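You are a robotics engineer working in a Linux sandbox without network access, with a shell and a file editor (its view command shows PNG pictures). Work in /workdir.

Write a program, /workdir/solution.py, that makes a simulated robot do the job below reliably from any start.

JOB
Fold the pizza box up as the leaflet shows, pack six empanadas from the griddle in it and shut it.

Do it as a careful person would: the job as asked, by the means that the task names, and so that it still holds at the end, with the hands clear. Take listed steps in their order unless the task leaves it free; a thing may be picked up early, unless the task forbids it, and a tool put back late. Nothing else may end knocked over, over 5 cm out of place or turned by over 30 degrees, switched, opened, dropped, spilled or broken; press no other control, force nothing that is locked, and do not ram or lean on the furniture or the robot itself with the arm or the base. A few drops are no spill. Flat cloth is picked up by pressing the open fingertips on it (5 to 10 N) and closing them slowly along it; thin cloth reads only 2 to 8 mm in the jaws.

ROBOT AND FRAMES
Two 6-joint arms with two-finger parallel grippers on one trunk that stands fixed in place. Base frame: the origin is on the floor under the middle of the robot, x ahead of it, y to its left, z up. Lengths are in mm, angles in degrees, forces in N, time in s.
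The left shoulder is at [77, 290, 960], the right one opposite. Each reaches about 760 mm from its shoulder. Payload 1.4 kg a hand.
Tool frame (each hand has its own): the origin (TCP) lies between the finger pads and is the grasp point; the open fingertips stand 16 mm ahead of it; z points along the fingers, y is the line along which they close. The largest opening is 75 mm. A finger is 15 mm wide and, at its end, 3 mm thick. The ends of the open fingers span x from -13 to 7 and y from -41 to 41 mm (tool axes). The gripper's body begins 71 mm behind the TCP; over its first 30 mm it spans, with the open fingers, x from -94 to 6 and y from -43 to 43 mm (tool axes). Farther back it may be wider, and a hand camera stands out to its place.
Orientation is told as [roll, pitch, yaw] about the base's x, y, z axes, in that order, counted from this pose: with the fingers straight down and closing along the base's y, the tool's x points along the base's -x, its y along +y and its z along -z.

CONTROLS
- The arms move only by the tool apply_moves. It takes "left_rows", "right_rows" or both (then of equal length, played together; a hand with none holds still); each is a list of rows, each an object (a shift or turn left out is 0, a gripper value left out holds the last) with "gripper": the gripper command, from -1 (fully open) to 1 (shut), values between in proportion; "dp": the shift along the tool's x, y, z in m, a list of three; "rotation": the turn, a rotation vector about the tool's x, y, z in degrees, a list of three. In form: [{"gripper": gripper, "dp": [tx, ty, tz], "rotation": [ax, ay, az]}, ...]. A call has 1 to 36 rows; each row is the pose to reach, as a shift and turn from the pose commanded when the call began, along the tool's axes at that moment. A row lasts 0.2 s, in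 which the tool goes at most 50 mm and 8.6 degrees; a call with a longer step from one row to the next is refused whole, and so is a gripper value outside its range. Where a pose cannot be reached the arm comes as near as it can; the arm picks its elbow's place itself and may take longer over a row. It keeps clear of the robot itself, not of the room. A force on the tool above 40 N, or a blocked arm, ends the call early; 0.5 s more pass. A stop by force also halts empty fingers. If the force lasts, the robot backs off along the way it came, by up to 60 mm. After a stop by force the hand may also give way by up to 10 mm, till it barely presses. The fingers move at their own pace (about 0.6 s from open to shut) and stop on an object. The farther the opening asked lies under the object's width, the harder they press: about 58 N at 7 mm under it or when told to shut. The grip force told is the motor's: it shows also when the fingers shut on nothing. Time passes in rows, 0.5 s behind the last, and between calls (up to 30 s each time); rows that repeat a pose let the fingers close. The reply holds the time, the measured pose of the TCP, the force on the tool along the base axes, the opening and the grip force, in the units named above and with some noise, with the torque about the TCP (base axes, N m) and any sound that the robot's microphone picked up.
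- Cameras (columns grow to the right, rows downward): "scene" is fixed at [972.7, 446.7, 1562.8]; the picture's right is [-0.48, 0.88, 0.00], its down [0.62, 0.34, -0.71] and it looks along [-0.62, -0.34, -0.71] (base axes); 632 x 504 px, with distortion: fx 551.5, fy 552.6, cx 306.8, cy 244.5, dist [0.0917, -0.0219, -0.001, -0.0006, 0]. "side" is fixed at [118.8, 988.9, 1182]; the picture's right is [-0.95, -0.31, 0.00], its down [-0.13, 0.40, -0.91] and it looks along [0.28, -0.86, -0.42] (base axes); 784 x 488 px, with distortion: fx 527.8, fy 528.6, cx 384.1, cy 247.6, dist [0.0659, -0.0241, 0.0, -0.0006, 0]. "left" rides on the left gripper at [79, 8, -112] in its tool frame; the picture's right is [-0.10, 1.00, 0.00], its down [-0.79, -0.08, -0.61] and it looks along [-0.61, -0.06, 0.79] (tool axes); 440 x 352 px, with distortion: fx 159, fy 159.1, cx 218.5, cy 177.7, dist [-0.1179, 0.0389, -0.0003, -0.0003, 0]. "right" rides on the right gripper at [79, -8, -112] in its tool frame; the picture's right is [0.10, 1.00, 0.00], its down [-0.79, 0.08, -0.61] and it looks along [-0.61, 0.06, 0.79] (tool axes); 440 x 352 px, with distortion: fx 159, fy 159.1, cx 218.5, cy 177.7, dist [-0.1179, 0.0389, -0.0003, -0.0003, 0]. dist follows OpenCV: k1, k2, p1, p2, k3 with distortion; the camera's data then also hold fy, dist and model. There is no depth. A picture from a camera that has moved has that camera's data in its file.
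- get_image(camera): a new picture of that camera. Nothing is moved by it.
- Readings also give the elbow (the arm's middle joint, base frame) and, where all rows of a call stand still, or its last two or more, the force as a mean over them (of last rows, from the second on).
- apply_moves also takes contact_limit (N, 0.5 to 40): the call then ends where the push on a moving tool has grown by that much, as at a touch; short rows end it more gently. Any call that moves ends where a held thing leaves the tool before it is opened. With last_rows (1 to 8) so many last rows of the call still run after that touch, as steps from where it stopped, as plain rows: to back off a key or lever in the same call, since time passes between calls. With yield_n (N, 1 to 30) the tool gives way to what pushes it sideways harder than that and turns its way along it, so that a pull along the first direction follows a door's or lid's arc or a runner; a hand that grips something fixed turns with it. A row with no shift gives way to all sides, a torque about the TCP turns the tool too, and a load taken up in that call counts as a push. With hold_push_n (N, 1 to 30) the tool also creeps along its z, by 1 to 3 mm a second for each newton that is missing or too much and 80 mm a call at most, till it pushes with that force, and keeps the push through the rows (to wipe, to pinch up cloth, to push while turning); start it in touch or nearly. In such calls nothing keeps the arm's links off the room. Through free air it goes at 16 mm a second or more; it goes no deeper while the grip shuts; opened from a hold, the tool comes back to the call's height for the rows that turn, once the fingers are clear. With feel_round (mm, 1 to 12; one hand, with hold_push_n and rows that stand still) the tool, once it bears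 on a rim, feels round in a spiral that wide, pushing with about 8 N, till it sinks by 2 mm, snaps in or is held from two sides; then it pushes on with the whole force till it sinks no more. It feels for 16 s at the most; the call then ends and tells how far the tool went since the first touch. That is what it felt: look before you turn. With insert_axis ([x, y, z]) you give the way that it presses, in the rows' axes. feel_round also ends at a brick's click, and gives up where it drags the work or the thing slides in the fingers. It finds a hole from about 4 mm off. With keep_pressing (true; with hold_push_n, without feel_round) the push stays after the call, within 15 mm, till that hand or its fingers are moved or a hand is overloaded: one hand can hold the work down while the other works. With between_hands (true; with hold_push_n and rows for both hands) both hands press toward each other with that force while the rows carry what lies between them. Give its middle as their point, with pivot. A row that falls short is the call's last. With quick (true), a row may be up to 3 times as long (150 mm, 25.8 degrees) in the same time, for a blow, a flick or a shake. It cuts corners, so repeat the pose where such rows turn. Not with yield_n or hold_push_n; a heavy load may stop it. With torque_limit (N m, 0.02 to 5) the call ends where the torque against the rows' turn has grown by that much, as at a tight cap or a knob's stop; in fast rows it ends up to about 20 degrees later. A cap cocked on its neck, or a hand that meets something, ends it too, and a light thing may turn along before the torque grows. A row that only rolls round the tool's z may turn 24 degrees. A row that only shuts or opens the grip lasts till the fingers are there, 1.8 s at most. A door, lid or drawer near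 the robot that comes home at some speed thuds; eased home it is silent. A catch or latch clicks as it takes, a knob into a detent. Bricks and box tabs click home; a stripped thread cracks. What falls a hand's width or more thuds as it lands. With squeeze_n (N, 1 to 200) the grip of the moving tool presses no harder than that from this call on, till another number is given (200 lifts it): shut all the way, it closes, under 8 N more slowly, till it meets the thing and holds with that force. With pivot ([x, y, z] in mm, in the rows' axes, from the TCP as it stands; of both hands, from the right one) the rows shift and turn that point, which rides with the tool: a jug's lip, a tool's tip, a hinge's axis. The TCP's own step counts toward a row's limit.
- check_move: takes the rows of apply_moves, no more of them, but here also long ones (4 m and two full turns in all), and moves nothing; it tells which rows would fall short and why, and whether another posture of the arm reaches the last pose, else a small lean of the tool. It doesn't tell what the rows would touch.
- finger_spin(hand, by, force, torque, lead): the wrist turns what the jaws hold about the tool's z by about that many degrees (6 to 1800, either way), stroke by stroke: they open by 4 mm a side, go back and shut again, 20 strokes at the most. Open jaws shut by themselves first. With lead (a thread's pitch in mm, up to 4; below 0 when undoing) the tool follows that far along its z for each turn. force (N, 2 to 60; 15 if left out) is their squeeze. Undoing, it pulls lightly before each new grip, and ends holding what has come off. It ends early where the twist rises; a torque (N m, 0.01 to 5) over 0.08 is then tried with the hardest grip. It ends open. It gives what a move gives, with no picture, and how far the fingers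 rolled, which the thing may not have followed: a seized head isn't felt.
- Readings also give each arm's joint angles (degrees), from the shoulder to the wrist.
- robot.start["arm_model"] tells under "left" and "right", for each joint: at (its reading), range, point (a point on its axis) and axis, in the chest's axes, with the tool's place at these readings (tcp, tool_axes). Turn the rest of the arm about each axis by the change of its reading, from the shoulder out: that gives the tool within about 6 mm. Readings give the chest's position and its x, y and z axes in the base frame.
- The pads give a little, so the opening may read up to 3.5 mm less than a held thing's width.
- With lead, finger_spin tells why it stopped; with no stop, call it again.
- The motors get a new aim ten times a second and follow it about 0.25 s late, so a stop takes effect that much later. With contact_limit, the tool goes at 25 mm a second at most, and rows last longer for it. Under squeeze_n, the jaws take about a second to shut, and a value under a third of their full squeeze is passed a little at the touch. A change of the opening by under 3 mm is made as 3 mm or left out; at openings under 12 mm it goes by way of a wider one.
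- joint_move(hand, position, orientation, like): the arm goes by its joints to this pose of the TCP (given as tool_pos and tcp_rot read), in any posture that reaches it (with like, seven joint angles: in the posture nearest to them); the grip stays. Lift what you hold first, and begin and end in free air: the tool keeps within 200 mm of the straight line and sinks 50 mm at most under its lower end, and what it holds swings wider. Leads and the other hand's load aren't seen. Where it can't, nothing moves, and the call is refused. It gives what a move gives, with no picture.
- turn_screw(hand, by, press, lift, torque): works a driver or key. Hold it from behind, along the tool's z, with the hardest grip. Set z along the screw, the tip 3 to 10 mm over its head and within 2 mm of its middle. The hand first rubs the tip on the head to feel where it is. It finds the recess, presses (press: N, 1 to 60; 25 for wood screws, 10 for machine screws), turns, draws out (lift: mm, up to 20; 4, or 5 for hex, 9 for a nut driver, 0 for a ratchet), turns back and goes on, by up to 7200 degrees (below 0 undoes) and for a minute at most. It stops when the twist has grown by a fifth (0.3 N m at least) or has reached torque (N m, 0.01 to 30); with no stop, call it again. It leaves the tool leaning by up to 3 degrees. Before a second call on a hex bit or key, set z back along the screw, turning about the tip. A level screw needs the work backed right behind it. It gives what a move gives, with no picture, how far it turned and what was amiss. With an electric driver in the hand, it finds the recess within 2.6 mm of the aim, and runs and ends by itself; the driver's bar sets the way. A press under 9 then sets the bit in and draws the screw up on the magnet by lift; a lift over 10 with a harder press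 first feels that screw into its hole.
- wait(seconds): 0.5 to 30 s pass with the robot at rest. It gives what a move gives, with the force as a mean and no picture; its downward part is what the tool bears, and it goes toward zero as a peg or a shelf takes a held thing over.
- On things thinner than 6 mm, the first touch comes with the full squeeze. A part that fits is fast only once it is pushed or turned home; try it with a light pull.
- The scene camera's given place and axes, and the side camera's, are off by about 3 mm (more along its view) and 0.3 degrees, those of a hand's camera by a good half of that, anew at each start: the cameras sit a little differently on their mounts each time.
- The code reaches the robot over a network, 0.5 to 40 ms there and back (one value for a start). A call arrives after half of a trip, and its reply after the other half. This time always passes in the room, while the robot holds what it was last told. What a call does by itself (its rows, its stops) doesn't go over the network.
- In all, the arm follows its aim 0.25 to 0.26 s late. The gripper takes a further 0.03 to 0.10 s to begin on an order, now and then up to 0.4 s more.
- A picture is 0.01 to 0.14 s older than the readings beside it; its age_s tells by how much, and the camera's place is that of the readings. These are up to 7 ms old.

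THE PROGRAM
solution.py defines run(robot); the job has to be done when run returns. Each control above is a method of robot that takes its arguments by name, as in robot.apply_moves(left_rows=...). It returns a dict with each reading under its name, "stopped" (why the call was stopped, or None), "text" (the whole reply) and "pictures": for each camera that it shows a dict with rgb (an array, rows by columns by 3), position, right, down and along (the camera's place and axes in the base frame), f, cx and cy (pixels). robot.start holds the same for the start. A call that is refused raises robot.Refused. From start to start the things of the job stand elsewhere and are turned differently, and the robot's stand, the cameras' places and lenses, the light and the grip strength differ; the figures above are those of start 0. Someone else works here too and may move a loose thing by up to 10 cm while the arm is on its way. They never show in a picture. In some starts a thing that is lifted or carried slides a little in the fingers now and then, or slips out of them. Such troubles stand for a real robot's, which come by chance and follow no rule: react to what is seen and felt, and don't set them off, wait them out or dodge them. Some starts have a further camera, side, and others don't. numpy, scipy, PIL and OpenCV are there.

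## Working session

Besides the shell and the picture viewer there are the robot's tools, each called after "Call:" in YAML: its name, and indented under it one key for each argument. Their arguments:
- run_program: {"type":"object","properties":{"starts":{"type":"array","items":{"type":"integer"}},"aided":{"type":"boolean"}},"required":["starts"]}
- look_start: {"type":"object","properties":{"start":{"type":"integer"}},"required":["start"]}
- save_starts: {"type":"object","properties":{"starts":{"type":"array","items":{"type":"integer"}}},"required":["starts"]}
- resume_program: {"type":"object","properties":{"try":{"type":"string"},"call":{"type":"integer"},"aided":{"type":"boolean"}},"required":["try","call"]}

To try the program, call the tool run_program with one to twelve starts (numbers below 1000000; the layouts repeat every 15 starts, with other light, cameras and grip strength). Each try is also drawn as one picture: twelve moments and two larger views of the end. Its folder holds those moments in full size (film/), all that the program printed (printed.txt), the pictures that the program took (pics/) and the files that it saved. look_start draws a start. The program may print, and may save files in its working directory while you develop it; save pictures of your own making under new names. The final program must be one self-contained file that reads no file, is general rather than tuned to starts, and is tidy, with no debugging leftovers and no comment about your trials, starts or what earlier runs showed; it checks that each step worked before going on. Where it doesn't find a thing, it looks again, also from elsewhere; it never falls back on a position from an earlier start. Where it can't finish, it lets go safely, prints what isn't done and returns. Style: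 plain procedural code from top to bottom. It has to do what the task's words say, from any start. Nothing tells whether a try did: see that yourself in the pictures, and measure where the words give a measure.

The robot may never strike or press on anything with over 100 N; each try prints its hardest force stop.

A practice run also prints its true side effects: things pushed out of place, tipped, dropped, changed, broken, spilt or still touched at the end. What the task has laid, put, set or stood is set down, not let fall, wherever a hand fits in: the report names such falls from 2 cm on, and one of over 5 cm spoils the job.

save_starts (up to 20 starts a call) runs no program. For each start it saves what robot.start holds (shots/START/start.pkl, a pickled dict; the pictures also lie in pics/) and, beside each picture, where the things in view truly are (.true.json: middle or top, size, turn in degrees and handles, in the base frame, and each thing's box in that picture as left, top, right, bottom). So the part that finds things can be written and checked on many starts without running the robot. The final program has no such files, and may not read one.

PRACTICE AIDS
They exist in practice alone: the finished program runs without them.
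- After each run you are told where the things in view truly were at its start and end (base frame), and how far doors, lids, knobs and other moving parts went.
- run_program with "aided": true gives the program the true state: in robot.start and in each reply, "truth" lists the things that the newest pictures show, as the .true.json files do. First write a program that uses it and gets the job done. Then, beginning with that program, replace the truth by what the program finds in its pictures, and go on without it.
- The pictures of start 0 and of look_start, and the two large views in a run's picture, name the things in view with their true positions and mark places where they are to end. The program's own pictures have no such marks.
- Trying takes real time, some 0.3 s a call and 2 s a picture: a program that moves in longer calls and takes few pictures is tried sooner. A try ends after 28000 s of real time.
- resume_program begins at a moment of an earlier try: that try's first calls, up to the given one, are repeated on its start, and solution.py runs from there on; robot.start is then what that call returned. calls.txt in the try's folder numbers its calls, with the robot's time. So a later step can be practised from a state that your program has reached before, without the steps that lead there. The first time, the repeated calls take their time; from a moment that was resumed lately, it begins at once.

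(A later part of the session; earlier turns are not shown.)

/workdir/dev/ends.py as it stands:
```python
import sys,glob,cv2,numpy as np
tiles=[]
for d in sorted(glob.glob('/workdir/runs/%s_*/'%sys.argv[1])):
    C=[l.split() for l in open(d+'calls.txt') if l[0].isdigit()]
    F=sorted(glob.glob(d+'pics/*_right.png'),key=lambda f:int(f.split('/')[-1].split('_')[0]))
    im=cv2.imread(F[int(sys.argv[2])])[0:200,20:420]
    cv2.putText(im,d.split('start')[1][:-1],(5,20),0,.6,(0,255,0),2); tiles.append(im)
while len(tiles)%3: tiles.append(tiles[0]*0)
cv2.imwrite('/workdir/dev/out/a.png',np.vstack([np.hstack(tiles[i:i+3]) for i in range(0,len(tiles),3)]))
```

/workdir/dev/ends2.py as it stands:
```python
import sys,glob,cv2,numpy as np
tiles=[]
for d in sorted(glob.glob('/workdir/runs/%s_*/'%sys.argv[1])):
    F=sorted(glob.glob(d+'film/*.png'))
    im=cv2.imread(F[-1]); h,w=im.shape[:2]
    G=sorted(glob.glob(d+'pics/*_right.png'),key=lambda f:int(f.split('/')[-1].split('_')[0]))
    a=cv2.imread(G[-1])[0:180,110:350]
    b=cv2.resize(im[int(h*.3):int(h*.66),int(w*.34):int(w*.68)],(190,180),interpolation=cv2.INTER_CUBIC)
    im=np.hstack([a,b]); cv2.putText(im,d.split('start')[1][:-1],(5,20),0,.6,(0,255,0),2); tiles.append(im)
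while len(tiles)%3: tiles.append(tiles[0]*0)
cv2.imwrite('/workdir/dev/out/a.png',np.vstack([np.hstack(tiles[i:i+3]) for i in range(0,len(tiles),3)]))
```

Call:
run_program:
  starts: [112,113,114,1015,2026,3037,4048,5059,6070,7081,8092,9103]

```text
start 112: the program ran to its end; ended at 1128 s after 623 calls; force stops 0; side effects: none; picture: runs/137_start112/film.png
truly, at the start (base frame, mm): pizza box middle [421.0, 233.0, 741.0], turned -3.0 degrees; empanada middle [461.0, -321.0, 757.0], turned 119.0 degrees; pizza box inside top [422.0, 235.0, 743.0], turned -3.0 degrees; empanada middle [375.0, -134.0, 757.0], turned 120.0 degrees; empanada middle [445.0, -101.0, 757.0], turned 113.0 degrees; empanada middle [532.0, -288.0, 757.0], turned 110.0 degrees; empanada middle [489.0, -195.0, 757.0], turned 121.0 degrees; empanada middle [418.0, -228.0, 757.0], turned 112.0 degrees; sponge middle [310.0, -540.0, 836.0], turned 0.0 degrees; pastry ball middle [310.0, -670.0, 836.0], turned 83.0 degrees; pastry ball middle [380.0, -670.0, 836.0], turned 41.0 degrees; pestle middle [190.0, -750.0, 890.0], turned 0.0 degrees; pizza box left front ear middle [287.0, 113.0, 741.0], turned to -0.0 degrees (shut 90.0, open 0.0); kitchen scale middle [70.0, -600.0, 829.0], turned 180.0 degrees; pizza box inner wall middle [410.0, 49.0, 741.0], turned to -0.0 degrees (shut 90.0, open 0.0); pizza box wall top middle [412.0, 77.0, 741.0], turned to -0.0 degrees (shut 90.0, open 0.0)
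truly, at the end (base frame, mm): pizza box middle [381.0, 60.0, 741.0], turned 4.0 degrees; empanada middle [343.0, 3.0, 756.0], turned 5.0 degrees; pizza box inside top [381.0, 62.0, 743.0], turned 4.0 degrees; empanada middle [337.0, 52.0, 756.0], turned -177.0 degrees; empanada middle [335.0, 105.0, 756.0], turned 6.0 degrees; empanada middle [431.0, 12.0, 756.0], turned -177.0 degrees; empanada middle [426.0, 61.0, 756.0], turned -176.0 degrees; empanada middle [421.0, 114.0, 756.0], turned -177.0 degrees; sponge middle [310.0, -540.0, 836.0], turned 0.0 degrees; pastry ball middle [310.0, -670.0, 836.0], turned 83.0 degrees; pastry ball middle [380.0, -670.0, 836.0], turned 41.0 degrees; kitchen scale middle [70.0, -600.0, 829.0], turned 180.0 degrees; pestle middle [190.0, -750.0, 890.0], turned 0.0 degrees; pizza box left back ear middle [301.0, 154.0, 767.0], turned to 89.5 degrees (shut 90.0, open 0.0); pizza box back wall middle [374.0, 163.0, 767.0], turned to 87.6 degrees (shut 90.0, open 0.0); griddle middle [456.0, -219.0, 745.0], turned 24.0 degrees
truly, parts that move: pizza box left front ear turns from 90 (shut) to 0 (open) degrees: -0 at the start, -2.2 to 169.1 on the way, 89.6 at the end; pizza box inner wall turns from 90 (shut) to 0 (open) degrees: -0 at the start, -0.5 to 115.3 on the way, 87.9 at the end; pizza box wall top turns from 90 (shut) to 0 (open) degrees: -0 at the start, -0.7 to 91.5 on the way, 91.3 at the end; pizza box front wall turns from 90 (shut) to 0 (open) degrees: -0 at the start, -0 to 90.6 on the way, 89.4 at the end; pizza box back wall turns from 90 (shut) to 0 (open) degrees: -0 at the start, -3 to 90.6 on the way, 87.6 at the end; pizza box left side turns from 90 (shut) to 0 (open) degrees: 0 at the start, 0 to 136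 on the way, 90.3 at the end; pizza box right side turns from 90 (shut) to 0 (open) degrees: 0 at the start, 0 to 136.6 on the way, 89.5 at the end; pizza box left back ear turns from 90 (shut) to 0 (open) degrees: 0 at the start, -2.3 to 169.6 on the way, 89.5 at the end
The box is folded, holds six empanadas and is shut.

start 113: the program ran to its end; ended at 1114 s after 622 calls; force stops 0; side effects: none; picture: runs/137_start113/film.png
truly, at the start (base frame, mm): pizza box middle [334.0, 128.0, 741.0], turned 19.0 degrees; empanada middle [449.0, -220.0, 757.0], turned 8.0 degrees; pizza box inside top [334.0, 129.0, 743.0], turned 19.0 degrees; empanada middle [550.0, -139.0, 757.0], turned 7.0 degrees; empanada middle [552.0, -217.0, 757.0], turned 0.0 degrees; empanada middle [344.0, -145.0, 757.0], turned 6.0 degrees; empanada middle [447.0, -142.0, 757.0], turned -1.0 degrees; empanada middle [346.0, -223.0, 757.0], turned -3.0 degrees; pizza box left side middle [214.0, 87.0, 741.0], turned to 0.0 degrees (shut 90.0, open 0.0); pizza box left front ear middle [255.0, -34.0, 741.0], turned to -0.0 degrees (shut 90.0, open 0.0); griddle middle [448.0, -182.0, 745.0], turned -88.0 degrees; pizza box front wall middle [375.0, 7.0, 741.0], turned to -0.0 degrees (shut 90.0, open 0.0); pizza box wall top middle [384.0, -20.0, 741.0], turned to -0.0 degrees (shut 90.0, open 0.0); pizza box inner wall middle [393.0, -47.0, 741.0], turned to 0.0 degrees (shut 90.0, open 0.0); pizza box left back ear middle [173.0, 207.0, 741.0], turned to 0.0 degrees (shut 90.0, open 0.0); pizza box back wall middle [293.0, 248.0, 741.0], turned to -0.0 degrees (shut 90.0, open 0.0)
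truly, at the end (base frame, mm): pizza box middle [388.0, 58.0, 741.0], turned 3.0 degrees; empanada middle [346.0, 2.0, 756.0], turned 6.0 degrees; pizza box inside top [388.0, 60.0, 743.0], turned 3.0 degrees; empanada middle [344.0, 54.0, 756.0], turned 6.0 degrees; empanada middle [343.0, 107.0, 756.0], turned 4.0 degrees; empanada middle [436.0, 13.0, 756.0], turned 7.0 degrees; empanada middle [432.0, 61.0, 756.0], turned 8.0 degrees; empanada middle [430.0, 114.0, 756.0], turned 5.0 degrees; sponge middle [210.0, -540.0, 836.0], turned 0.0 degrees; pastry ball middle [280.0, -670.0, 836.0], turned 41.0 degrees; pastry ball middle [210.0, -670.0, 836.0], turned 83.0 degrees; pestle middle [90.0, -750.0, 890.0], turned 0.0 degrees; kitchen scale middle [-30.0, -600.0, 829.0], turned 180.0 degrees; pizza box left back ear middle [309.0, 152.0, 767.0], turned to 89.6 degrees (shut 90.0, open 0.0); pizza box back wall middle [382.0, 159.0, 767.0], turned to 90.0 degrees (shut 90.0, open 0.0); kitchen scale tare button middle [-85.0, -514.0, 839.0], slid to -0.0 (shut 0.0, open 2.0)
truly, parts that move: pizza box left side turns from 90 (shut) to 0 (open) degrees: 0 at the start, 0 to 136.2 on the way, 89.4 at the end; pizza box left front ear turns from 90 (shut) to 0 (open) degrees: -0 at the start, -2.6 to 156.5 on the way, 89.6 at the end; pizza box front wall turns from 90 (shut) to 0 (open) degrees: -0 at the start, -0 to 90.5 on the way, 89.4 at the end; pizza box wall top turns from 90 (shut) to 0 (open) degrees: -0 at the start, -0.1 to 91.4 on the way, 91.2 at the end; pizza box inner wall turns from 90 (shut) to 0 (open) degrees: 0 at the start, 0 to 113.9 on the way, 88 at the end; pizza box left back ear turns from 90 (shut) to 0 (open) degrees: 0 at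 the start, -2.6 to 169.3 on the way, 89.6 at the end; pizza box back wall turns from 90 (shut) to 0 (open) degrees: -0 at the start, -2.9 to 90.7 on the way, 90 at the end; pizza box right side turns from 90 (shut) to 0 (open) degrees: 0 at the start, 0 to 135.8 on the way, 89.9 at the end
The box is folded, holds six empanadas and is shut.

start 114: the program ran to its end; ended at 1189 s after 663 calls; force stops 2, the hardest at 40 N; side effects: none; picture: runs/137_start114/film.png
truly, at the start (base frame, mm): pizza box middle [411.0, 106.0, 741.0], turned -20.0 degrees; empanada middle [531.0, -257.0, 757.0], turned 174.0 degrees; pizza box inside top [412.0, 108.0, 743.0], turned -20.0 degrees; empanada middle [634.0, -263.0, 757.0], turned -179.0 degrees; empanada middle [428.0, -252.0, 757.0], turned -178.0 degrees; empanada middle [432.0, -174.0, 757.0], turned 175.0 degrees; empanada middle [535.0, -180.0, 757.0], turned -177.0 degrees; empanada middle [638.0, -185.0, 757.0], turned 172.0 degrees; pizza box left front ear middle [248.0, 31.0, 741.0], turned to -0.0 degrees (shut 90.0, open 0.0); pizza box left side middle [292.0, 151.0, 741.0], turned to 0.0 degrees (shut 90.0, open 0.0); pizza box front wall middle [367.0, -13.0, 741.0], turned to -0.0 degrees (shut 90.0, open 0.0); pizza box wall top middle [357.0, -40.0, 741.0], turned to -0.0 degrees (shut 90.0, open 0.0); pizza box inner wall middle [347.0, -67.0, 741.0], turned to 0.0 degrees (shut 90.0, open 0.0); griddle middle [533.0, -217.0, 745.0], turned 87.0 degrees; pizza box left back ear middle [336.0, 269.0, 741.0], turned to 0.0 degrees (shut 90.0, open 0.0); pizza box right front ear middle [486.0, -57.0, 741.0], turned to -0.0 degrees (shut 90.0, open 0.0)
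truly, at the end (base frame, mm): pizza box middle [391.0, 60.0, 741.0], turned 4.0 degrees; empanada middle [352.0, 9.0, 756.0], turned -175.0 degrees; pizza box inside top [391.0, 62.0, 743.0], turned 4.0 degrees; empanada middle [346.0, 56.0, 756.0], turned -177.0 degrees; empanada middle [346.0, 108.0, 756.0], turned -175.0 degrees; empanada middle [442.0, 14.0, 756.0], turned -175.0 degrees; empanada middle [438.0, 64.0, 756.0], turned -174.0 degrees; empanada middle [435.0, 117.0, 756.0], turned -175.0 degrees; sponge middle [310.0, -590.0, 836.0], turned 0.0 degrees; pastry ball middle [310.0, -720.0, 836.0], turned 83.0 degrees; kitchen scale middle [70.0, -650.0, 829.0], turned 180.0 degrees; pastry ball middle [380.0, -720.0, 836.0], turned 41.0 degrees; pizza box left back ear middle [311.0, 153.0, 767.0], turned to 89.6 degrees (shut 90.0, open 0.0); pizza box back wall middle [384.0, 162.0, 767.0], turned to 89.6 degrees (shut 90.0, open 0.0); pestle middle [190.0, -800.0, 890.0], turned 0.0 degrees; pizza box right back ear middle [457.0, 163.0, 767.0], turned to 90.0 degrees (shut 90.0, open 0.0)
truly, parts that move: pizza box left front ear turns from 90 (shut) to 0 (open) degrees: -0 at the start, -4 to 154.9 on the way, 89.6 at the end; pizza box left side turns from 90 (shut) to 0 (open) degrees: 0 at the start, 0 to 137.2 on the way, 89.2 at the end; pizza box front wall turns from 90 (shut) to 0 (open) degrees: -0 at the start, -0.1 to 90.5 on the way, 89.4 at the end; pizza box wall top turns from 90 (shut) to 0 (open) degrees: -0 at the start, -0 to 89.8 on the way, 89.7 at the end; pizza box inner wall turns from 90 (shut) to 0 (open) degrees: 0 at the start, 0 to 117.3 on the way, 89.5 at the end; pizza box left back ear turns from 90 (shut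) to 0 (open) degrees: 0 at the start, -4.1 to 166.8 on the way, 89.6 at the end; pizza box right front ear turns from 90 (shut) to 0 (open) degrees: -0 at the start, -2.7 to 151.9 on the way, 89.6 at the end; pizza box right side turns from 90 (shut) to 0 (open) degrees: 0 at the start, 0 to 136.3 on the way, 89.8 at the end
The box is folded, holds six empanadas and is shut.

start 1015: the program ran to its end; ended at 1305 s after 739 calls; force stops 0; side effects: none; picture: runs/137_start1015/film.png
truly, at the start (base frame, mm): pizza box middle [428.0, 163.0, 741.0], turned -3.0 degrees; empanada middle [453.0, -306.0, 757.0], turned -1.0 degrees; pizza box inside top [428.0, 165.0, 743.0], turned -3.0 degrees; empanada middle [448.0, -228.0, 757.0], turned 8.0 degrees; empanada middle [551.0, -221.0, 757.0], turned 1.0 degrees; empanada middle [659.0, -293.0, 757.0], turned 2.0 degrees; empanada middle [556.0, -299.0, 757.0], turned 10.0 degrees; empanada middle [654.0, -215.0, 757.0], turned 9.0 degrees; pizza box left front ear middle [296.0, 42.0, 741.0], turned to -0.0 degrees (shut 90.0, open 0.0); pizza box left side middle [301.0, 169.0, 741.0], turned to 0.0 degrees (shut 90.0, open 0.0); pizza box wall top middle [421.0, 7.0, 741.0], turned to -0.0 degrees (shut 90.0, open 0.0); pizza box front wall middle [422.0, 36.0, 741.0], turned to -0.0 degrees (shut 90.0, open 0.0); pizza box inner wall middle [420.0, -21.0, 741.0], turned to 0.0 degrees (shut 90.0, open 0.0); griddle middle [554.0, -262.0, 745.0], turned -86.0 degrees; pizza box left back ear middle [307.0, 296.0, 741.0], turned to 0.0 degrees (shut 90.0, open 0.0); pizza box right front ear middle [549.0, 30.0, 741.0], turned to -0.0 degrees (shut 90.0, open 0.0)
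truly, at the end (base frame, mm): pizza box middle [388.0, 52.0, 741.0], turned 3.0 degrees; empanada middle [348.0, -2.0, 756.0], turned 7.0 degrees; pizza box inside top [388.0, 53.0, 743.0], turned 3.0 degrees; empanada middle [346.0, 49.0, 756.0], turned 6.0 degrees; empanada middle [341.0, 102.0, 756.0], turned 5.0 degrees; empanada middle [435.0, 6.0, 756.0], turned 8.0 degrees; empanada middle [431.0, 56.0, 756.0], turned 10.0 degrees; empanada middle [428.0, 108.0, 756.0], turned 7.0 degrees; sponge middle [310.0, -590.0, 836.0], turned 0.0 degrees; pastry ball middle [310.0, -720.0, 836.0], turned 83.0 degrees; kitchen scale middle [70.0, -650.0, 829.0], turned 180.0 degrees; pastry ball middle [380.0, -720.0, 836.0], turned 41.0 degrees; pestle middle [190.0, -800.0, 890.0], turned 0.0 degrees; pizza box left back ear middle [309.0, 146.0, 767.0], turned to 89.5 degrees (shut 90.0, open 0.0); pizza box back wall middle [382.0, 154.0, 767.0], turned to 88.1 degrees (shut 90.0, open 0.0); pizza box right back ear middle [455.0, 154.0, 767.0], turned to 89.5 degrees (shut 90.0, open 0.0)
truly, parts that move: pizza box left front ear turns from 90 (shut) to 0 (open) degrees: -0 at the start, -4.4 to 153.5 on the way, 89.6 at the end; pizza box left side turns from 90 (shut) to 0 (open) degrees: 0 at the start, 0 to 137.5 on the way, 89.5 at the end; pizza box wall top turns from 90 (shut) to 0 (open) degrees: -0 at the start, -0 to 90.1 on the way, 88.7 at the end; pizza box front wall turns from 90 (shut) to 0 (open) degrees: -0 at the start, -0 to 90.6 on the way, 89.4 at the end; pizza box inner wall turns from 90 (shut) to 0 (open) degrees: 0 at the start, 0 to 121.4 on the way, 90.5 at the end; pizza box left back ear turns from 90 (shut) to 0 (open) degrees: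 0 at the start, -4.5 to 165.9 on the way, 89.5 at the end; pizza box right front ear turns from 90 (shut) to 0 (open) degrees: -0 at the start, -1.9 to 154 on the way, 89.6 at the end; pizza box back wall turns from 90 (shut) to 0 (open) degrees: -0 at the start, -2.9 to 90.6 on the way, 88.1 at the end
The box is folded, holds six empanadas and is shut.

start 2026: the program ran to its end; ended at 1206 s after 674 calls; force stops 0; side effects: none; picture: runs/137_start2026/film.png
truly, at the start (base frame, mm): pizza box middle [460.0, 87.0, 741.0], turned 2.0 degrees; empanada middle [479.0, -252.0, 757.0], turned -151.0 degrees; pizza box inside top [460.0, 88.0, 743.0], turned 2.0 degrees; empanada middle [510.0, -324.0, 757.0], turned -160.0 degrees; empanada middle [384.0, -292.0, 757.0], turned -159.0 degrees; empanada middle [415.0, -364.0, 757.0], turned -152.0 degrees; empanada middle [574.0, -211.0, 757.0], turned -162.0 degrees; empanada middle [605.0, -283.0, 757.0], turned -153.0 degrees; pizza box left front ear middle [336.0, -44.0, 741.0], turned to -0.0 degrees (shut 90.0, open 0.0); pizza box left side middle [333.0, 83.0, 741.0], turned to 0.0 degrees (shut 90.0, open 0.0); pizza box front wall middle [463.0, -40.0, 741.0], turned to -0.0 degrees (shut 90.0, open 0.0); pizza box wall top middle [464.0, -69.0, 741.0], turned to -0.0 degrees (shut 90.0, open 0.0); pizza box inner wall middle [465.0, -98.0, 741.0], turned to 0.0 degrees (shut 90.0, open 0.0); griddle middle [494.0, -286.0, 745.0], turned 113.0 degrees; pizza box left back ear middle [329.0, 210.0, 741.0], turned to 0.0 degrees (shut 90.0, open 0.0); sponge middle [310.0, -640.0, 836.0], turned 0.0 degrees
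truly, at the end (base frame, mm): pizza box middle [383.0, 54.0, 741.0], turned 3.0 degrees; empanada middle [340.0, 0.0, 756.0], turned -177.0 degrees; pizza box inside top [383.0, 56.0, 743.0], turned 3.0 degrees; empanada middle [338.0, 49.0, 756.0], turned -175.0 degrees; empanada middle [337.0, 102.0, 756.0], turned -178.0 degrees; empanada middle [431.0, 9.0, 756.0], turned -177.0 degrees; empanada middle [432.0, 57.0, 756.0], turned -174.0 degrees; empanada middle [426.0, 109.0, 756.0], turned -177.0 degrees; sponge middle [310.0, -640.0, 836.0], turned 0.0 degrees; kitchen scale middle [70.0, -700.0, 829.0], turned 180.0 degrees; pastry ball middle [310.0, -770.0, 836.0], turned 83.0 degrees; pizza box left back ear middle [305.0, 148.0, 767.0], turned to 89.5 degrees (shut 90.0, open 0.0); griddle middle [494.0, -286.0, 745.0], turned 113.0 degrees; pastry ball middle [380.0, -770.0, 836.0], turned 41.0 degrees; pizza box back wall middle [377.0, 157.0, 767.0], turned to 87.6 degrees (shut 90.0, open 0.0); pizza box right back ear middle [450.0, 156.0, 767.0], turned to 89.5 degrees (shut 90.0, open 0.0)
truly, parts that move: pizza box left front ear turns from 90 (shut) to 0 (open) degrees: -0 at the start, -2.6 to 156.8 on the way, 89.6 at the end; pizza box left side turns from 90 (shut) to 0 (open) degrees: 0 at the start, 0 to 135.7 on the way, 89.8 at the end; pizza box front wall turns from 90 (shut) to 0 (open) degrees: -0 at the start, -0 to 90.5 on the way, 89.4 at the end; pizza box wall top turns from 90 (shut) to 0 (open) degrees: -0 at the start, -0 to 91.8 on the way, 91.7 at the end; pizza box inner wall turns from 90 (shut) to 0 (open) degrees: 0 at the start, 0 to 112.9 on the way, 87.5 at the end; pizza box left back ear turns from 90 (shut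) to 0 (open) degrees: 0 at the start, -2.6 to 167 on the way, 89.5 at the end; pizza box back wall turns from 90 (shut) to 0 (open) degrees: -0 at the start, -2.8 to 90.6 on the way, 87.6 at the end; pizza box right side turns from 90 (shut) to 0 (open) degrees: 0 at the start, 0 to 135.3 on the way, 89.6 at the end
The box is folded, holds six empanadas and is shut.

start 3037: the program ran to its end; ended at 1141 s after 629 calls; force stops 0; side effects: none; picture: runs/137_start3037/film.png
truly, at the start (base frame, mm): pizza box middle [421.0, 233.0, 741.0], turned -3.0 degrees; empanada middle [461.0, -321.0, 757.0], turned 119.0 degrees; pizza box inside top [422.0, 235.0, 743.0], turned -3.0 degrees; empanada middle [375.0, -134.0, 757.0], turned 120.0 degrees; empanada middle [445.0, -101.0, 757.0], turned 113.0 degrees; empanada middle [532.0, -288.0, 757.0], turned 110.0 degrees; empanada middle [489.0, -195.0, 757.0], turned 121.0 degrees; empanada middle [418.0, -228.0, 757.0], turned 112.0 degrees; sponge middle [310.0, -540.0, 836.0], turned 0.0 degrees; pastry ball middle [310.0, -670.0, 836.0], turned 83.0 degrees; pastry ball middle [380.0, -670.0, 836.0], turned 41.0 degrees; pestle middle [190.0, -750.0, 890.0], turned 0.0 degrees; pizza box left front ear middle [287.0, 113.0, 741.0], turned to -0.0 degrees (shut 90.0, open 0.0); kitchen scale middle [70.0, -600.0, 829.0], turned 180.0 degrees; pizza box inner wall middle [410.0, 49.0, 741.0], turned to -0.0 degrees (shut 90.0, open 0.0); pizza box wall top middle [412.0, 77.0, 741.0], turned to -0.0 degrees (shut 90.0, open 0.0)
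truly, at the end (base frame, mm): pizza box middle [384.0, 65.0, 741.0], turned 5.0 degrees; empanada middle [346.0, 9.0, 756.0], turned 7.0 degrees; pizza box inside top [384.0, 67.0, 743.0], turned 5.0 degrees; empanada middle [343.0, 58.0, 756.0], turned -174.0 degrees; empanada middle [336.0, 111.0, 756.0], turned 9.0 degrees; empanada middle [437.0, 18.0, 756.0], turned -175.0 degrees; empanada middle [430.0, 67.0, 756.0], turned -176.0 degrees; empanada middle [426.0, 119.0, 756.0], turned -176.0 degrees; sponge middle [310.0, -540.0, 836.0], turned 0.0 degrees; pastry ball middle [310.0, -670.0, 836.0], turned 83.0 degrees; pastry ball middle [380.0, -670.0, 836.0], turned 41.0 degrees; kitchen scale middle [70.0, -600.0, 829.0], turned 180.0 degrees; pestle middle [190.0, -750.0, 890.0], turned 0.0 degrees; pizza box left back ear middle [303.0, 157.0, 767.0], turned to 89.6 degrees (shut 90.0, open 0.0); pizza box back wall middle [376.0, 167.0, 767.0], turned to 89.3 degrees (shut 90.0, open 0.0); griddle middle [456.0, -213.0, 745.0], turned 25.0 degrees
truly, parts that move: pizza box left front ear turns from 90 (shut) to 0 (open) degrees: -0 at the start, -3.4 to 155 on the way, 89.6 at the end; pizza box inner wall turns from 90 (shut) to 0 (open) degrees: -0 at the start, -0 to 113.2 on the way, 86.8 at the end; pizza box wall top turns from 90 (shut) to 0 (open) degrees: -0 at the start, -0 to 92.5 on the way, 92.4 at the end; pizza box front wall turns from 90 (shut) to 0 (open) degrees: -0 at the start, -0 to 90.5 on the way, 89.5 at the end; pizza box back wall turns from 90 (shut) to 0 (open) degrees: -0 at the start, -2.9 to 90.6 on the way, 89.3 at the end; pizza box left side turns from 90 (shut) to 0 (open) degrees: 0 at the start, 0 to 136.8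 on the way, 89.5 at the end; pizza box right side turns from 90 (shut) to 0 (open) degrees: 0 at the start, 0 to 135.9 on the way, 89.5 at the end; pizza box left back ear turns from 90 (shut) to 0 (open) degrees: 0 at the start, -3.5 to 168.5 on the way, 89.6 at the end
The box is folded, holds six empanadas and is shut.

start 4048: the program ran to its end; ended at 1260 s after 696 calls; force stops 0; side effects: none; picture: runs/137_start4048/film.png
truly, at the start (base frame, mm): pizza box middle [534.0, 131.0, 741.0], turned 20.0 degrees; empanada middle [402.0, -288.0, 757.0], turned -3.0 degrees; pizza box inside top [533.0, 133.0, 743.0], turned 20.0 degrees; empanada middle [505.0, -285.0, 757.0], turned 7.0 degrees; empanada middle [503.0, -207.0, 757.0], turned -2.0 degrees; empanada middle [606.0, -205.0, 757.0], turned 6.0 degrees; empanada middle [608.0, -283.0, 757.0], turned -1.0 degrees; empanada middle [400.0, -210.0, 757.0], turned 6.0 degrees; pizza box left side middle [414.0, 87.0, 741.0], turned to 0.0 degrees (shut 90.0, open 0.0); griddle middle [504.0, -248.0, 745.0], turned -88.0 degrees; pizza box left front ear middle [459.0, -33.0, 741.0], turned to -0.0 degrees (shut 90.0, open 0.0); pizza box left back ear middle [370.0, 205.0, 741.0], turned to 0.0 degrees (shut 90.0, open 0.0); sponge middle [360.0, -640.0, 836.0], turned 0.0 degrees; pizza box front wall middle [578.0, 12.0, 741.0], turned to -0.0 degrees (shut 90.0, open 0.0); pizza box left lid wing middle [336.0, 327.0, 741.0], turned to 0.0 degrees (shut 90.0, open 0.0); pizza box back wall middle [489.0, 250.0, 741.0], turned to -0.0 degrees (shut 90.0, open 0.0)
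truly, at the end (base frame, mm): pizza box middle [387.0, 59.0, 741.0], turned 3.0 degrees; empanada middle [342.0, 5.0, 756.0], turned 7.0 degrees; pizza box inside top [387.0, 61.0, 743.0], turned 3.0 degrees; empanada middle [342.0, 55.0, 756.0], turned 6.0 degrees; empanada middle [340.0, 109.0, 756.0], turned 3.0 degrees; empanada middle [434.0, 13.0, 756.0], turned 6.0 degrees; empanada middle [433.0, 61.0, 756.0], turned 5.0 degrees; empanada middle [429.0, 114.0, 756.0], turned 4.0 degrees; sponge middle [360.0, -640.0, 836.0], turned 0.0 degrees; kitchen scale middle [120.0, -700.0, 829.0], turned 180.0 degrees; pastry ball middle [360.0, -770.0, 836.0], turned 83.0 degrees; pizza box left back ear middle [308.0, 154.0, 767.0], turned to 89.5 degrees (shut 90.0, open 0.0); pizza box back wall middle [381.0, 162.0, 767.0], turned to 87.9 degrees (shut 90.0, open 0.0); pastry ball middle [430.0, -770.0, 836.0], turned 41.0 degrees; griddle middle [504.0, -248.0, 745.0], turned -88.0 degrees; pizza box right back ear middle [454.0, 162.0, 767.0], turned to 89.5 degrees (shut 90.0, open 0.0)
truly, parts that move: pizza box left side turns from 90 (shut) to 0 (open) degrees: 0 at the start, 0 to 137 on the way, 89.6 at the end; pizza box left front ear turns from 90 (shut) to 0 (open) degrees: -0 at the start, -2.9 to 156.2 on the way, 89.6 at the end; pizza box left back ear turns from 90 (shut) to 0 (open) degrees: 0 at the start, -2.9 to 164.4 on the way, 89.5 at the end; pizza box front wall turns from 90 (shut) to 0 (open) degrees: -0 at the start, -0 to 90.6 on the way, 89.4 at the end; pizza box left lid wing turns from 90 (shut) to 0 (open) degrees: 0 at the start, 0 to 156.2 on the way, 91.3 at the end; pizza box back wall turns from 90 (shut) to 0 (open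) degrees: -0 at the start, -2.9 to 90.6 on the way, 87.9 at the end; pizza box wall top turns from 90 (shut) to 0 (open) degrees: -0 at the start, -0 to 91.1 on the way, 90.9 at the end; pizza box inner wall turns from 90 (shut) to 0 (open) degrees: -0 at the start, -0 to 115.7 on the way, 88.3 at the end
The box is folded, holds six empanadas and is shut.

start 5059: the program ran to its end; ended at 1298 s after 709 calls; force stops 0; side effects: none; picture: runs/137_start5059/film.png
truly, at the start (base frame, mm): pizza box middle [331.0, 161.0, 741.0], turned 59.0 degrees; empanada middle [583.0, -19.0, 757.0], turned 69.0 degrees; pizza box inside top [330.0, 162.0, 743.0], turned 59.0 degrees; empanada middle [551.0, -117.0, 757.0], turned 76.0 degrees; empanada middle [625.0, -141.0, 757.0], turned 67.0 degrees; empanada middle [657.0, -44.0, 757.0], turned 78.0 degrees; empanada middle [689.0, 54.0, 757.0], turned 70.0 degrees; empanada middle [615.0, 78.0, 757.0], turned 77.0 degrees; kitchen scale tare button middle [515.0, -565.0, 839.0], slid to -0.0 (shut 0.0, open 2.0); pizza box back wall middle [223.0, 227.0, 741.0], turned to -0.0 degrees (shut 90.0, open 0.0); pizza box left side middle [265.0, 52.0, 741.0], turned to 0.0 degrees (shut 90.0, open 0.0); kitchen scale middle [615.0, -587.0, 829.0], turned -135.0 degrees; pizza box left back ear middle [157.0, 119.0, 741.0], turned to 0.0 degrees (shut 90.0, open 0.0); pizza box right side middle [398.0, 269.0, 741.0], turned to 0.0 degrees (shut 90.0, open 0.0); pizza box front wall middle [440.0, 95.0, 741.0], turned to -0.0 degrees (shut 90.0, open 0.0); pizza box right back ear middle [290.0, 335.0, 741.0], turned to 0.0 degrees (shut 90.0, open 0.0)
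truly, at the end (base frame, mm): pizza box middle [384.0, 64.0, 741.0], turned 5.0 degrees; empanada middle [345.0, 10.0, 756.0], turned 10.0 degrees; pizza box inside top [384.0, 65.0, 743.0], turned 5.0 degrees; empanada middle [341.0, 59.0, 756.0], turned 8.0 degrees; empanada middle [335.0, 111.0, 756.0], turned 9.0 degrees; empanada middle [434.0, 17.0, 756.0], turned 11.0 degrees; empanada middle [434.0, 67.0, 756.0], turned -172.0 degrees; empanada middle [423.0, 120.0, 756.0], turned 8.0 degrees; kitchen scale tare button middle [515.0, -565.0, 839.0], slid to -0.0 (shut 0.0, open 2.0); pizza box leaflet middle [573.0, 490.0, 873.0], turned -45.0 degrees; pizza box left back ear middle [303.0, 156.0, 767.0], turned to 89.6 degrees (shut 90.0, open 0.0); pizza box back wall middle [376.0, 165.0, 767.0], turned to 90.0 degrees (shut 90.0, open 0.0); kitchen scale middle [615.0, -587.0, 829.0], turned -135.0 degrees; pizza box right back ear middle [449.0, 168.0, 767.0], turned to 89.6 degrees (shut 90.0, open 0.0); pizza box lid middle [384.0, 69.0, 789.0], turned to 92.0 degrees (shut 90.0, open 0.0); pizza box left lid wing middle [288.0, 58.0, 769.0], turned to 91.3 degrees (shut 90.0, open 0.0)
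truly, parts that move: kitchen scale tare button slides from 0 (shut) to 2 (open) mm: -0 at the start, -0 to -0 on the way, -0 at the end; pizza box back wall turns from 90 (shut) to 0 (open) degrees: -0 at the start, -30.3 to 90.5 on the way, 90 at the end; pizza box left side turns from 90 (shut) to 0 (open) degrees: 0 at the start, 0 to 135.9 on the way, 89.4 at the end; pizza box left back ear turns from 90 (shut) to 0 (open) degrees: 0 at the start, -2.9 to 160 on the way, 89.6 at the end; pizza box right side turns from 90 (shut) to 0 (open) degrees: 0 at the start, 0 to 136.1 on the way, 89.4 at the end; pizza box front wall turns from 90 (shut) to 0 (open) degrees: -0 at the start, -0 to 90.6 on the way, 89.4 at the end; pizza box right back ear turns from 90 (shut) to 0 (open) degrees: 0 at the start, -2.5 to 167.6 on the way, 89.6 at the end; pizza box wall top turns from 90 (shut) to 0 (open) degrees: -0 at the start, -0 to 90.1 on the way, 90 at the end
The box is folded, holds six empanadas and is shut.

start 6070: the program ran to its end; ended at 1138 s after 626 calls; force stops 0; side effects: none; picture: runs/137_start6070/film.png
truly, at the start (base frame, mm): pizza box middle [428.0, 163.0, 741.0], turned -3.0 degrees; empanada middle [453.0, -306.0, 757.0], turned -1.0 degrees; pizza box inside top [428.0, 165.0, 743.0], turned -3.0 degrees; empanada middle [448.0, -228.0, 757.0], turned 8.0 degrees; empanada middle [551.0, -221.0, 757.0], turned 1.0 degrees; empanada middle [659.0, -293.0, 757.0], turned 2.0 degrees; empanada middle [556.0, -299.0, 757.0], turned 10.0 degrees; empanada middle [654.0, -215.0, 757.0], turned 9.0 degrees; sponge middle [310.0, -590.0, 836.0], turned 0.0 degrees; pizza box left front ear middle [296.0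, 42.0, 741.0], turned to -0.0 degrees (shut 90.0, open 0.0); kitchen scale middle [70.0, -650.0, 829.0], turned 180.0 degrees; kitchen scale tare button middle [15.0, -564.0, 839.0], slid to -0.0 (shut 0.0, open 2.0); pizza box left side middle [301.0, 169.0, 741.0], turned to 0.0 degrees (shut 90.0, open 0.0); pizza box wall top middle [421.0, 7.0, 741.0], turned to -0.0 degrees (shut 90.0, open 0.0); pizza box front wall middle [422.0, 36.0, 741.0], turned to -0.0 degrees (shut 90.0, open 0.0); pizza box inner wall middle [420.0, -21.0, 741.0], turned to 0.0 degrees (shut 90.0, open 0.0)
truly, at the end (base frame, mm): pizza box middle [385.0, 58.0, 741.0], turned 3.0 degrees; empanada middle [344.0, 4.0, 756.0], turned 6.0 degrees; pizza box inside top [384.0, 60.0, 743.0], turned 3.0 degrees; empanada middle [343.0, 54.0, 756.0], turned 5.0 degrees; empanada middle [337.0, 107.0, 756.0], turned 4.0 degrees; empanada middle [432.0, 13.0, 756.0], turned 7.0 degrees; empanada middle [425.0, 60.0, 756.0], turned 11.0 degrees; empanada middle [424.0, 115.0, 756.0], turned 6.0 degrees; sponge middle [310.0, -590.0, 836.0], turned 0.0 degrees; kitchen scale tare button middle [15.0, -564.0, 839.0], slid to -0.0 (shut 0.0, open 2.0); pastry ball middle [310.0, -720.0, 836.0], turned 83.0 degrees; kitchen scale middle [70.0, -650.0, 829.0], turned 180.0 degrees; pastry ball middle [380.0, -720.0, 836.0], turned 41.0 degrees; pizza box left back ear middle [306.0, 152.0, 767.0], turned to 89.5 degrees (shut 90.0, open 0.0); pestle middle [190.0, -800.0, 890.0], turned 0.0 degrees; pizza box back wall middle [378.0, 160.0, 767.0], turned to 89.2 degrees (shut 90.0, open 0.0)
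truly, parts that move: pizza box left front ear turns from 90 (shut) to 0 (open) degrees: -0 at the start, -2.9 to 156.2 on the way, 89.6 at the end; kitchen scale tare button slides from 0 (shut) to 2 (open) mm: -0 at the start, -0 to -0 on the way, -0 at the end; pizza box left side turns from 90 (shut) to 0 (open) degrees: 0 at the start, 0 to 136.6 on the way, 89.5 at the end; pizza box wall top turns from 90 (shut) to 0 (open) degrees: -0 at the start, -0.4 to 90.6 on the way, 90.4 at the end; pizza box front wall turns from 90 (shut) to 0 (open) degrees: -0 at the start, -0 to 90.6 on the way, 89.4 at the end; pizza box inner wall turns from 90 (shut) to 0 (open) degrees: 0 at the start, -0.2 to 116.3 on the way, 88.8 at the end; pizza box back wall turns from 90 (shut) to 0 (open) degrees: -0 at the start, -2.9 to 90.6 on the way, 89.2 at the end; pizza box right side turns from 90 (shut) to 0 (open) degrees: 0 at the start, 0 to 135.6 on the way, 90 at the end
The box is folded, holds six empanadas and is shut.

start 7081: the program ran to its end; ended at 1338 s after 754 calls; force stops 0; side effects: none; picture: runs/137_start7081/film.png
truly, at the start (base frame, mm): pizza box middle [460.0, 87.0, 741.0], turned 2.0 degrees; empanada middle [479.0, -252.0, 757.0], turned -151.0 degrees; pizza box inside top [460.0, 88.0, 743.0], turned 2.0 degrees; empanada middle [510.0, -324.0, 757.0], turned -160.0 degrees; empanada middle [384.0, -292.0, 757.0], turned -159.0 degrees; empanada middle [415.0, -364.0, 757.0], turned -152.0 degrees; empanada middle [574.0, -211.0, 757.0], turned -162.0 degrees; empanada middle [605.0, -283.0, 757.0], turned -153.0 degrees; pizza box left front ear middle [336.0, -44.0, 741.0], turned to -0.0 degrees (shut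 90.0, open 0.0); pizza box left side middle [333.0, 83.0, 741.0], turned to 0.0 degrees (shut 90.0, open 0.0); pizza box front wall middle [463.0, -40.0, 741.0], turned to -0.0 degrees (shut 90.0, open 0.0); pizza box wall top middle [464.0, -69.0, 741.0], turned to -0.0 degrees (shut 90.0, open 0.0); pizza box inner wall middle [465.0, -98.0, 741.0], turned to 0.0 degrees (shut 90.0, open 0.0); griddle middle [494.0, -286.0, 745.0], turned 113.0 degrees; pizza box left back ear middle [329.0, 210.0, 741.0], turned to 0.0 degrees (shut 90.0, open 0.0); pizza box back wall middle [456.0, 214.0, 741.0], turned to -0.0 degrees (shut 90.0, open 0.0)
truly, at the end (base frame, mm): pizza box middle [388.0, 59.0, 741.0], turned 3.0 degrees; empanada middle [346.0, 6.0, 756.0], turned -177.0 degrees; pizza box inside top [388.0, 61.0, 743.0], turned 3.0 degrees; empanada middle [349.0, 56.0, 756.0], turned -176.0 degrees; empanada middle [342.0, 109.0, 756.0], turned -177.0 degrees; empanada middle [435.0, 14.0, 756.0], turned -176.0 degrees; empanada middle [440.0, 64.0, 756.0], turned -175.0 degrees; empanada middle [433.0, 116.0, 756.0], turned -177.0 degrees; sponge middle [310.0, -640.0, 836.0], turned 0.0 degrees; kitchen scale middle [70.0, -700.0, 829.0], turned 180.0 degrees; pastry ball middle [310.0, -770.0, 836.0], turned 83.0 degrees; griddle middle [494.0, -286.0, 745.0], turned 113.0 degrees; pastry ball middle [380.0, -770.0, 836.0], turned 41.0 degrees; pizza box left back ear middle [310.0, 154.0, 767.0], turned to 89.5 degrees (shut 90.0, open 0.0); pizza box back wall middle [383.0, 162.0, 767.0], turned to 88.2 degrees (shut 90.0, open 0.0); pizza box right back ear middle [456.0, 161.0, 767.0], turned to 89.5 degrees (shut 90.0, open 0.0)
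truly, parts that move: pizza box left front ear turns from 90 (shut) to 0 (open) degrees: -0 at the start, -2.1 to 153.2 on the way, 89.6 at the end; pizza box left side turns from 90 (shut) to 0 (open) degrees: 0 at the start, 0 to 135.4 on the way, 89.5 at the end; pizza box front wall turns from 90 (shut) to 0 (open) degrees: -0 at the start, -0.1 to 90.6 on the way, 89.4 at the end; pizza box wall top turns from 90 (shut) to 0 (open) degrees: -0 at the start, -0 to 90.8 on the way, 89.3 at the end; pizza box inner wall turns from 90 (shut) to 0 (open) degrees: 0 at the start, 0 to 121.4 on the way, 89.9 at the end; pizza box left back ear turns from 90 (shut) to 0 (open) degrees: 0 at the start, -2.1 to 168.9 on the way, 89.5 at the end; pizza box back wall turns from 90 (shut) to 0 (open) degrees: -0 at the start, -2.9 to 90.7 on the way, 88.2 at the end; kitchen scale tare button slides from 0 (shut) to 2 (open) mm: -0 at the start, -0 to -0 on the way, -0 at the end
The box is folded, holds six empanadas and is shut.

start 8092: the program ran to its end; ended at 1170 s after 647 calls; force stops 1, the hardest at 40 N; side effects: none; picture: runs/137_start8092/film.png
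truly, at the start (base frame, mm): pizza box middle [421.0, 233.0, 741.0], turned -3.0 degrees; empanada middle [461.0, -321.0, 757.0], turned 119.0 degrees; pizza box inside top [422.0, 235.0, 743.0], turned -3.0 degrees; empanada middle [375.0, -134.0, 757.0], turned 120.0 degrees; empanada middle [445.0, -101.0, 757.0], turned 113.0 degrees; empanada middle [532.0, -288.0, 757.0], turned 110.0 degrees; empanada middle [489.0, -195.0, 757.0], turned 121.0 degrees; empanada middle [418.0, -228.0, 757.0], turned 112.0 degrees; sponge middle [310.0, -540.0, 836.0], turned 0.0 degrees; pastry ball middle [310.0, -670.0, 836.0], turned 83.0 degrees; pastry ball middle [380.0, -670.0, 836.0], turned 41.0 degrees; pizza box left front ear middle [287.0, 113.0, 741.0], turned to -0.0 degrees (shut 90.0, open 0.0); pizza box wall top middle [412.0, 77.0, 741.0], turned to -0.0 degrees (shut 90.0, open 0.0); pizza box inner wall middle [410.0, 49.0, 741.0], turned to -0.0 degrees (shut 90.0, open 0.0); pestle middle [190.0, -750.0, 890.0], turned 0.0 degrees; pizza box front wall middle [414.0, 106.0, 741.0], turned to -0.0 degrees (shut 90.0, open 0.0)
truly, at the end (base frame, mm): pizza box middle [385.0, 64.0, 741.0], turned 4.0 degrees; empanada middle [345.0, 8.0, 756.0], turned 3.0 degrees; pizza box inside top [385.0, 66.0, 743.0], turned 4.0 degrees; empanada middle [343.0, 58.0, 756.0], turned 6.0 degrees; empanada middle [341.0, 112.0, 756.0], turned 7.0 degrees; empanada middle [435.0, 17.0, 756.0], turned -177.0 degrees; empanada middle [427.0, 67.0, 756.0], turned -179.0 degrees; empanada middle [425.0, 120.0, 756.0], turned -176.0 degrees; sponge middle [310.0, -540.0, 836.0], turned 0.0 degrees; pastry ball middle [310.0, -670.0, 836.0], turned 83.0 degrees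; pastry ball middle [380.0, -670.0, 836.0], turned 41.0 degrees; kitchen scale middle [70.0, -600.0, 829.0], turned 180.0 degrees; pizza box left back ear middle [305.0, 157.0, 767.0], turned to 89.5 degrees (shut 90.0, open 0.0); pizza box back wall middle [377.0, 166.0, 767.0], turned to 88.2 degrees (shut 90.0, open 0.0); griddle middle [457.0, -219.0, 745.0], turned 24.0 degrees; pizza box right back ear middle [450.0, 167.0, 767.0], turned to 89.5 degrees (shut 90.0, open 0.0)
truly, parts that move: pizza box left front ear turns from 90 (shut) to 0 (open) degrees: -0 at the start, -2.8 to 153.8 on the way, 89.6 at the end; pizza box wall top turns from 90 (shut) to 0 (open) degrees: -0 at the start, -0 to 92.9 on the way, 92.8 at the end; pizza box inner wall turns from 90 (shut) to 0 (open) degrees: -0 at the start, -0 to 112.5 on the way, 86.4 at the end; pizza box front wall turns from 90 (shut) to 0 (open) degrees: -0 at the start, -0 to 90.5 on the way, 89.5 at the end; pizza box left side turns from 90 (shut) to 0 (open) degrees: 0 at the start, 0 to 136.4 on the way, 89.5 at the end; pizza box back wall turns from 90 (shut) to 0 (open) degrees: -0 at the start, -2.9 to 90.7 on the way, 88.2 at the end; pizza box right side turns from 90 (shut) to 0 (open) degrees: 0 at the start, 0 to 136.2 on the way, 90.3 at the end; pizza box right back ear turns from 90 (shut) to 0 (open) degrees: 0 at the start, -2.6 to 172 on the way, 89.5 at the end
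The box is folded, holds six empanadas and is shut.

start 9103: the program ran to its end; ended at 1275 s after 719 calls; force stops 0; side effects: none; picture: runs/137_start9103/film.png
truly, at the start (base frame, mm): pizza box middle [534.0, 131.0, 741.0], turned 20.0 degrees; empanada middle [402.0, -288.0, 757.0], turned -3.0 degrees; pizza box inside top [533.0, 133.0, 743.0], turned 20.0 degrees; empanada middle [505.0, -285.0, 757.0], turned 7.0 degrees; empanada middle [503.0, -207.0, 757.0], turned -2.0 degrees; empanada middle [606.0, -205.0, 757.0], turned 6.0 degrees; empanada middle [608.0, -283.0, 757.0], turned -1.0 degrees; empanada middle [400.0, -210.0, 757.0], turned 6.0 degrees; pizza box left side middle [414.0, 87.0, 741.0], turned to 0.0 degrees (shut 90.0, open 0.0); pizza box left front ear middle [459.0, -33.0, 741.0], turned to -0.0 degrees (shut 90.0, open 0.0); pizza box left back ear middle [370.0, 205.0, 741.0], turned to 0.0 degrees (shut 90.0, open 0.0); griddle middle [504.0, -248.0, 745.0], turned -88.0 degrees; pizza box left lid wing middle [336.0, 327.0, 741.0], turned to 0.0 degrees (shut 90.0, open 0.0); pizza box front wall middle [578.0, 12.0, 741.0], turned to -0.0 degrees (shut 90.0, open 0.0); pizza box back wall middle [489.0, 250.0, 741.0], turned to -0.0 degrees (shut 90.0, open 0.0); pizza box wall top middle [588.0, -15.0, 741.0], turned to -0.0 degrees (shut 90.0, open 0.0)
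truly, at the end (base frame, mm): pizza box middle [391.0, 54.0, 741.0], turned 4.0 degrees; empanada middle [350.0, 0.0, 756.0], turned 6.0 degrees; pizza box inside top [390.0, 56.0, 743.0], turned 4.0 degrees; empanada middle [349.0, 48.0, 756.0], turned 7.0 degrees; empanada middle [346.0, 101.0, 756.0], turned 5.0 degrees; empanada middle [442.0, 10.0, 756.0], turned 6.0 degrees; empanada middle [437.0, 59.0, 756.0], turned 4.0 degrees; empanada middle [434.0, 112.0, 756.0], turned 5.0 degrees; sponge middle [360.0, -640.0, 836.0], turned 0.0 degrees; kitchen scale tare button middle [65.0, -614.0, 839.0], slid to -0.0 (shut 0.0, open 2.0); kitchen scale middle [120.0, -700.0, 829.0], turned 180.0 degrees; pastry ball middle [360.0, -770.0, 836.0], turned 83.0 degrees; pizza box left back ear middle [311.0, 147.0, 767.0], turned to 89.6 degrees (shut 90.0, open 0.0); pizza box back wall middle [383.0, 156.0, 767.0], turned to 90.0 degrees (shut 90.0, open 0.0); pastry ball middle [430.0, -770.0, 836.0], turned 41.0 degrees; griddle middle [504.0, -248.0, 745.0], turned -88.0 degrees
truly, parts that move: pizza box left side turns from 90 (shut) to 0 (open) degrees: 0 at the start, 0 to 136.2 on the way, 89.3 at the end; pizza box left front ear turns from 90 (shut) to 0 (open) degrees: -0 at the start, -2.2 to 154.2 on the way, 89.6 at the end; pizza box left back ear turns from 90 (shut) to 0 (open) degrees: 0 at the start, -2.2 to 167.7 on the way, 89.6 at the end; pizza box left lid wing turns from 90 (shut) to 0 (open) degrees: 0 at the start, 0 to 157 on the way, 91.7 at the end; pizza box front wall turns from 90 (shut) to 0 (open) degrees: -0 at the start, -0.1 to 90.6 on the way, 89.4 at the end; pizza box back wall turns from 90 (shut) to 0 (open) degrees: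 -0 at the start, -2.9 to 90.7 on the way, 90 at the end; pizza box wall top turns from 90 (shut) to 0 (open) degrees: -0 at the start, -0 to 91.2 on the way, 91 at the end; kitchen scale tare button slides from 0 (shut) to 2 (open) mm: -0 at the start, -0 to -0 on the way, -0 at the end
The box is folded, holds six empanadas and is shut.
```

```bash
cd /workdir; cmp solution.py runs/137_start9103/solution.py && cmp solution.py runs/136_start100/solution.py && echo "same file as tried"; python3 dev/ends.py 137 -2; cp dev/out/a.png dev/out/ends137_a.png; python3 dev/ends2.py 137; cp dev/out/a.png dev/out/ends137_b.png; wc -l solution.py; sed -n 1,30p solution.py; grep -n "import \|open(\|pickle\|truth\|print(\|imwrite\|sleep" solution.py; echo; grep -n "#" solution.py | grep -v -- "-----" | cut -c1-170; cat runs/13[67]_*/printed.txt | sort | uniq -c
```

```text
same file as tried
1919 solution.py
"""Fold a flat pizza box, pack six empanadas from the griddle in it and shut it.

Lengths are in mm, angles in degrees, forces in N. The box frame has its origin on the table under
the middle of the box's base, u toward its right side, v toward its lid and z up.
"""
import re

import cv2
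import numpy as np
from scipy.spatial.transform import Rotation

S = {}  # the robot, its last reply, the hands' aims and all that has been estimated


class Trouble(Exception):
    """A move or a step did not go as planned."""


# ---------------------------------------------------------------- geometry

UP = np.array([0., 0., 1.])
DOWN = -UP
FINGERS_DOWN = np.diag([-1., 1., -1.])


def sin(a):
    return np.sin(np.radians(a))


def cos(a):
6:import re
8:import cv2
9:import numpy as np
10:from scipy.spatial.transform import Rotation
1720:def lid_lies_open():
1867:        lies_open = lid_lies_open()
1917:            print('Stopped: %s. Not done: %s.' % (trouble, ', '.join(name for _, name in steps[done:])))
1919:    print('The box is folded, holds six empanadas and is shut.')

12:S = {}  # the robot, its last reply, the hands' aims and all that has been estimated
78:SPRING = np.radians(vec(80, 80, 80, 10, 10, 10))  # N m a degree
79:MOST_LAG = 11  # a joint that lags much more counts as blocked
80:TIP = 16       # from the TCP to the fingertips
144:PANELS = {  # parent, a point and the axis of the crease, outline in the flat blank
193:            if not (p[1] < -209 and 36 < abs(p[0]) < 76):  # the tabs stand out here
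204:# One Kalman filter holds the box's pose, its creases' angles, the arms' errors and the errors of
205:# the cameras' mounts. Every picture of the box improves all of them.
714:    if wood.any():  # the griddle is darker; so is the floor close by, but that is as brown as the table
871:NEAREST_WORK = 215  # nearer than this the hand meets the trunk
1213:WORK_U = -30  # where along the front wall the right hand works
1330:        except Trouble:  # the finger has met the box's floor
1435:EMPANADA = np.array(  # its hull: the crimped rim and the dome, the straight side toward -y
1571:        for effort in range(40, 141, 2):  # lean more and more, and then stay short
     24 The box is folded, holds six empanadas and is shut.
```

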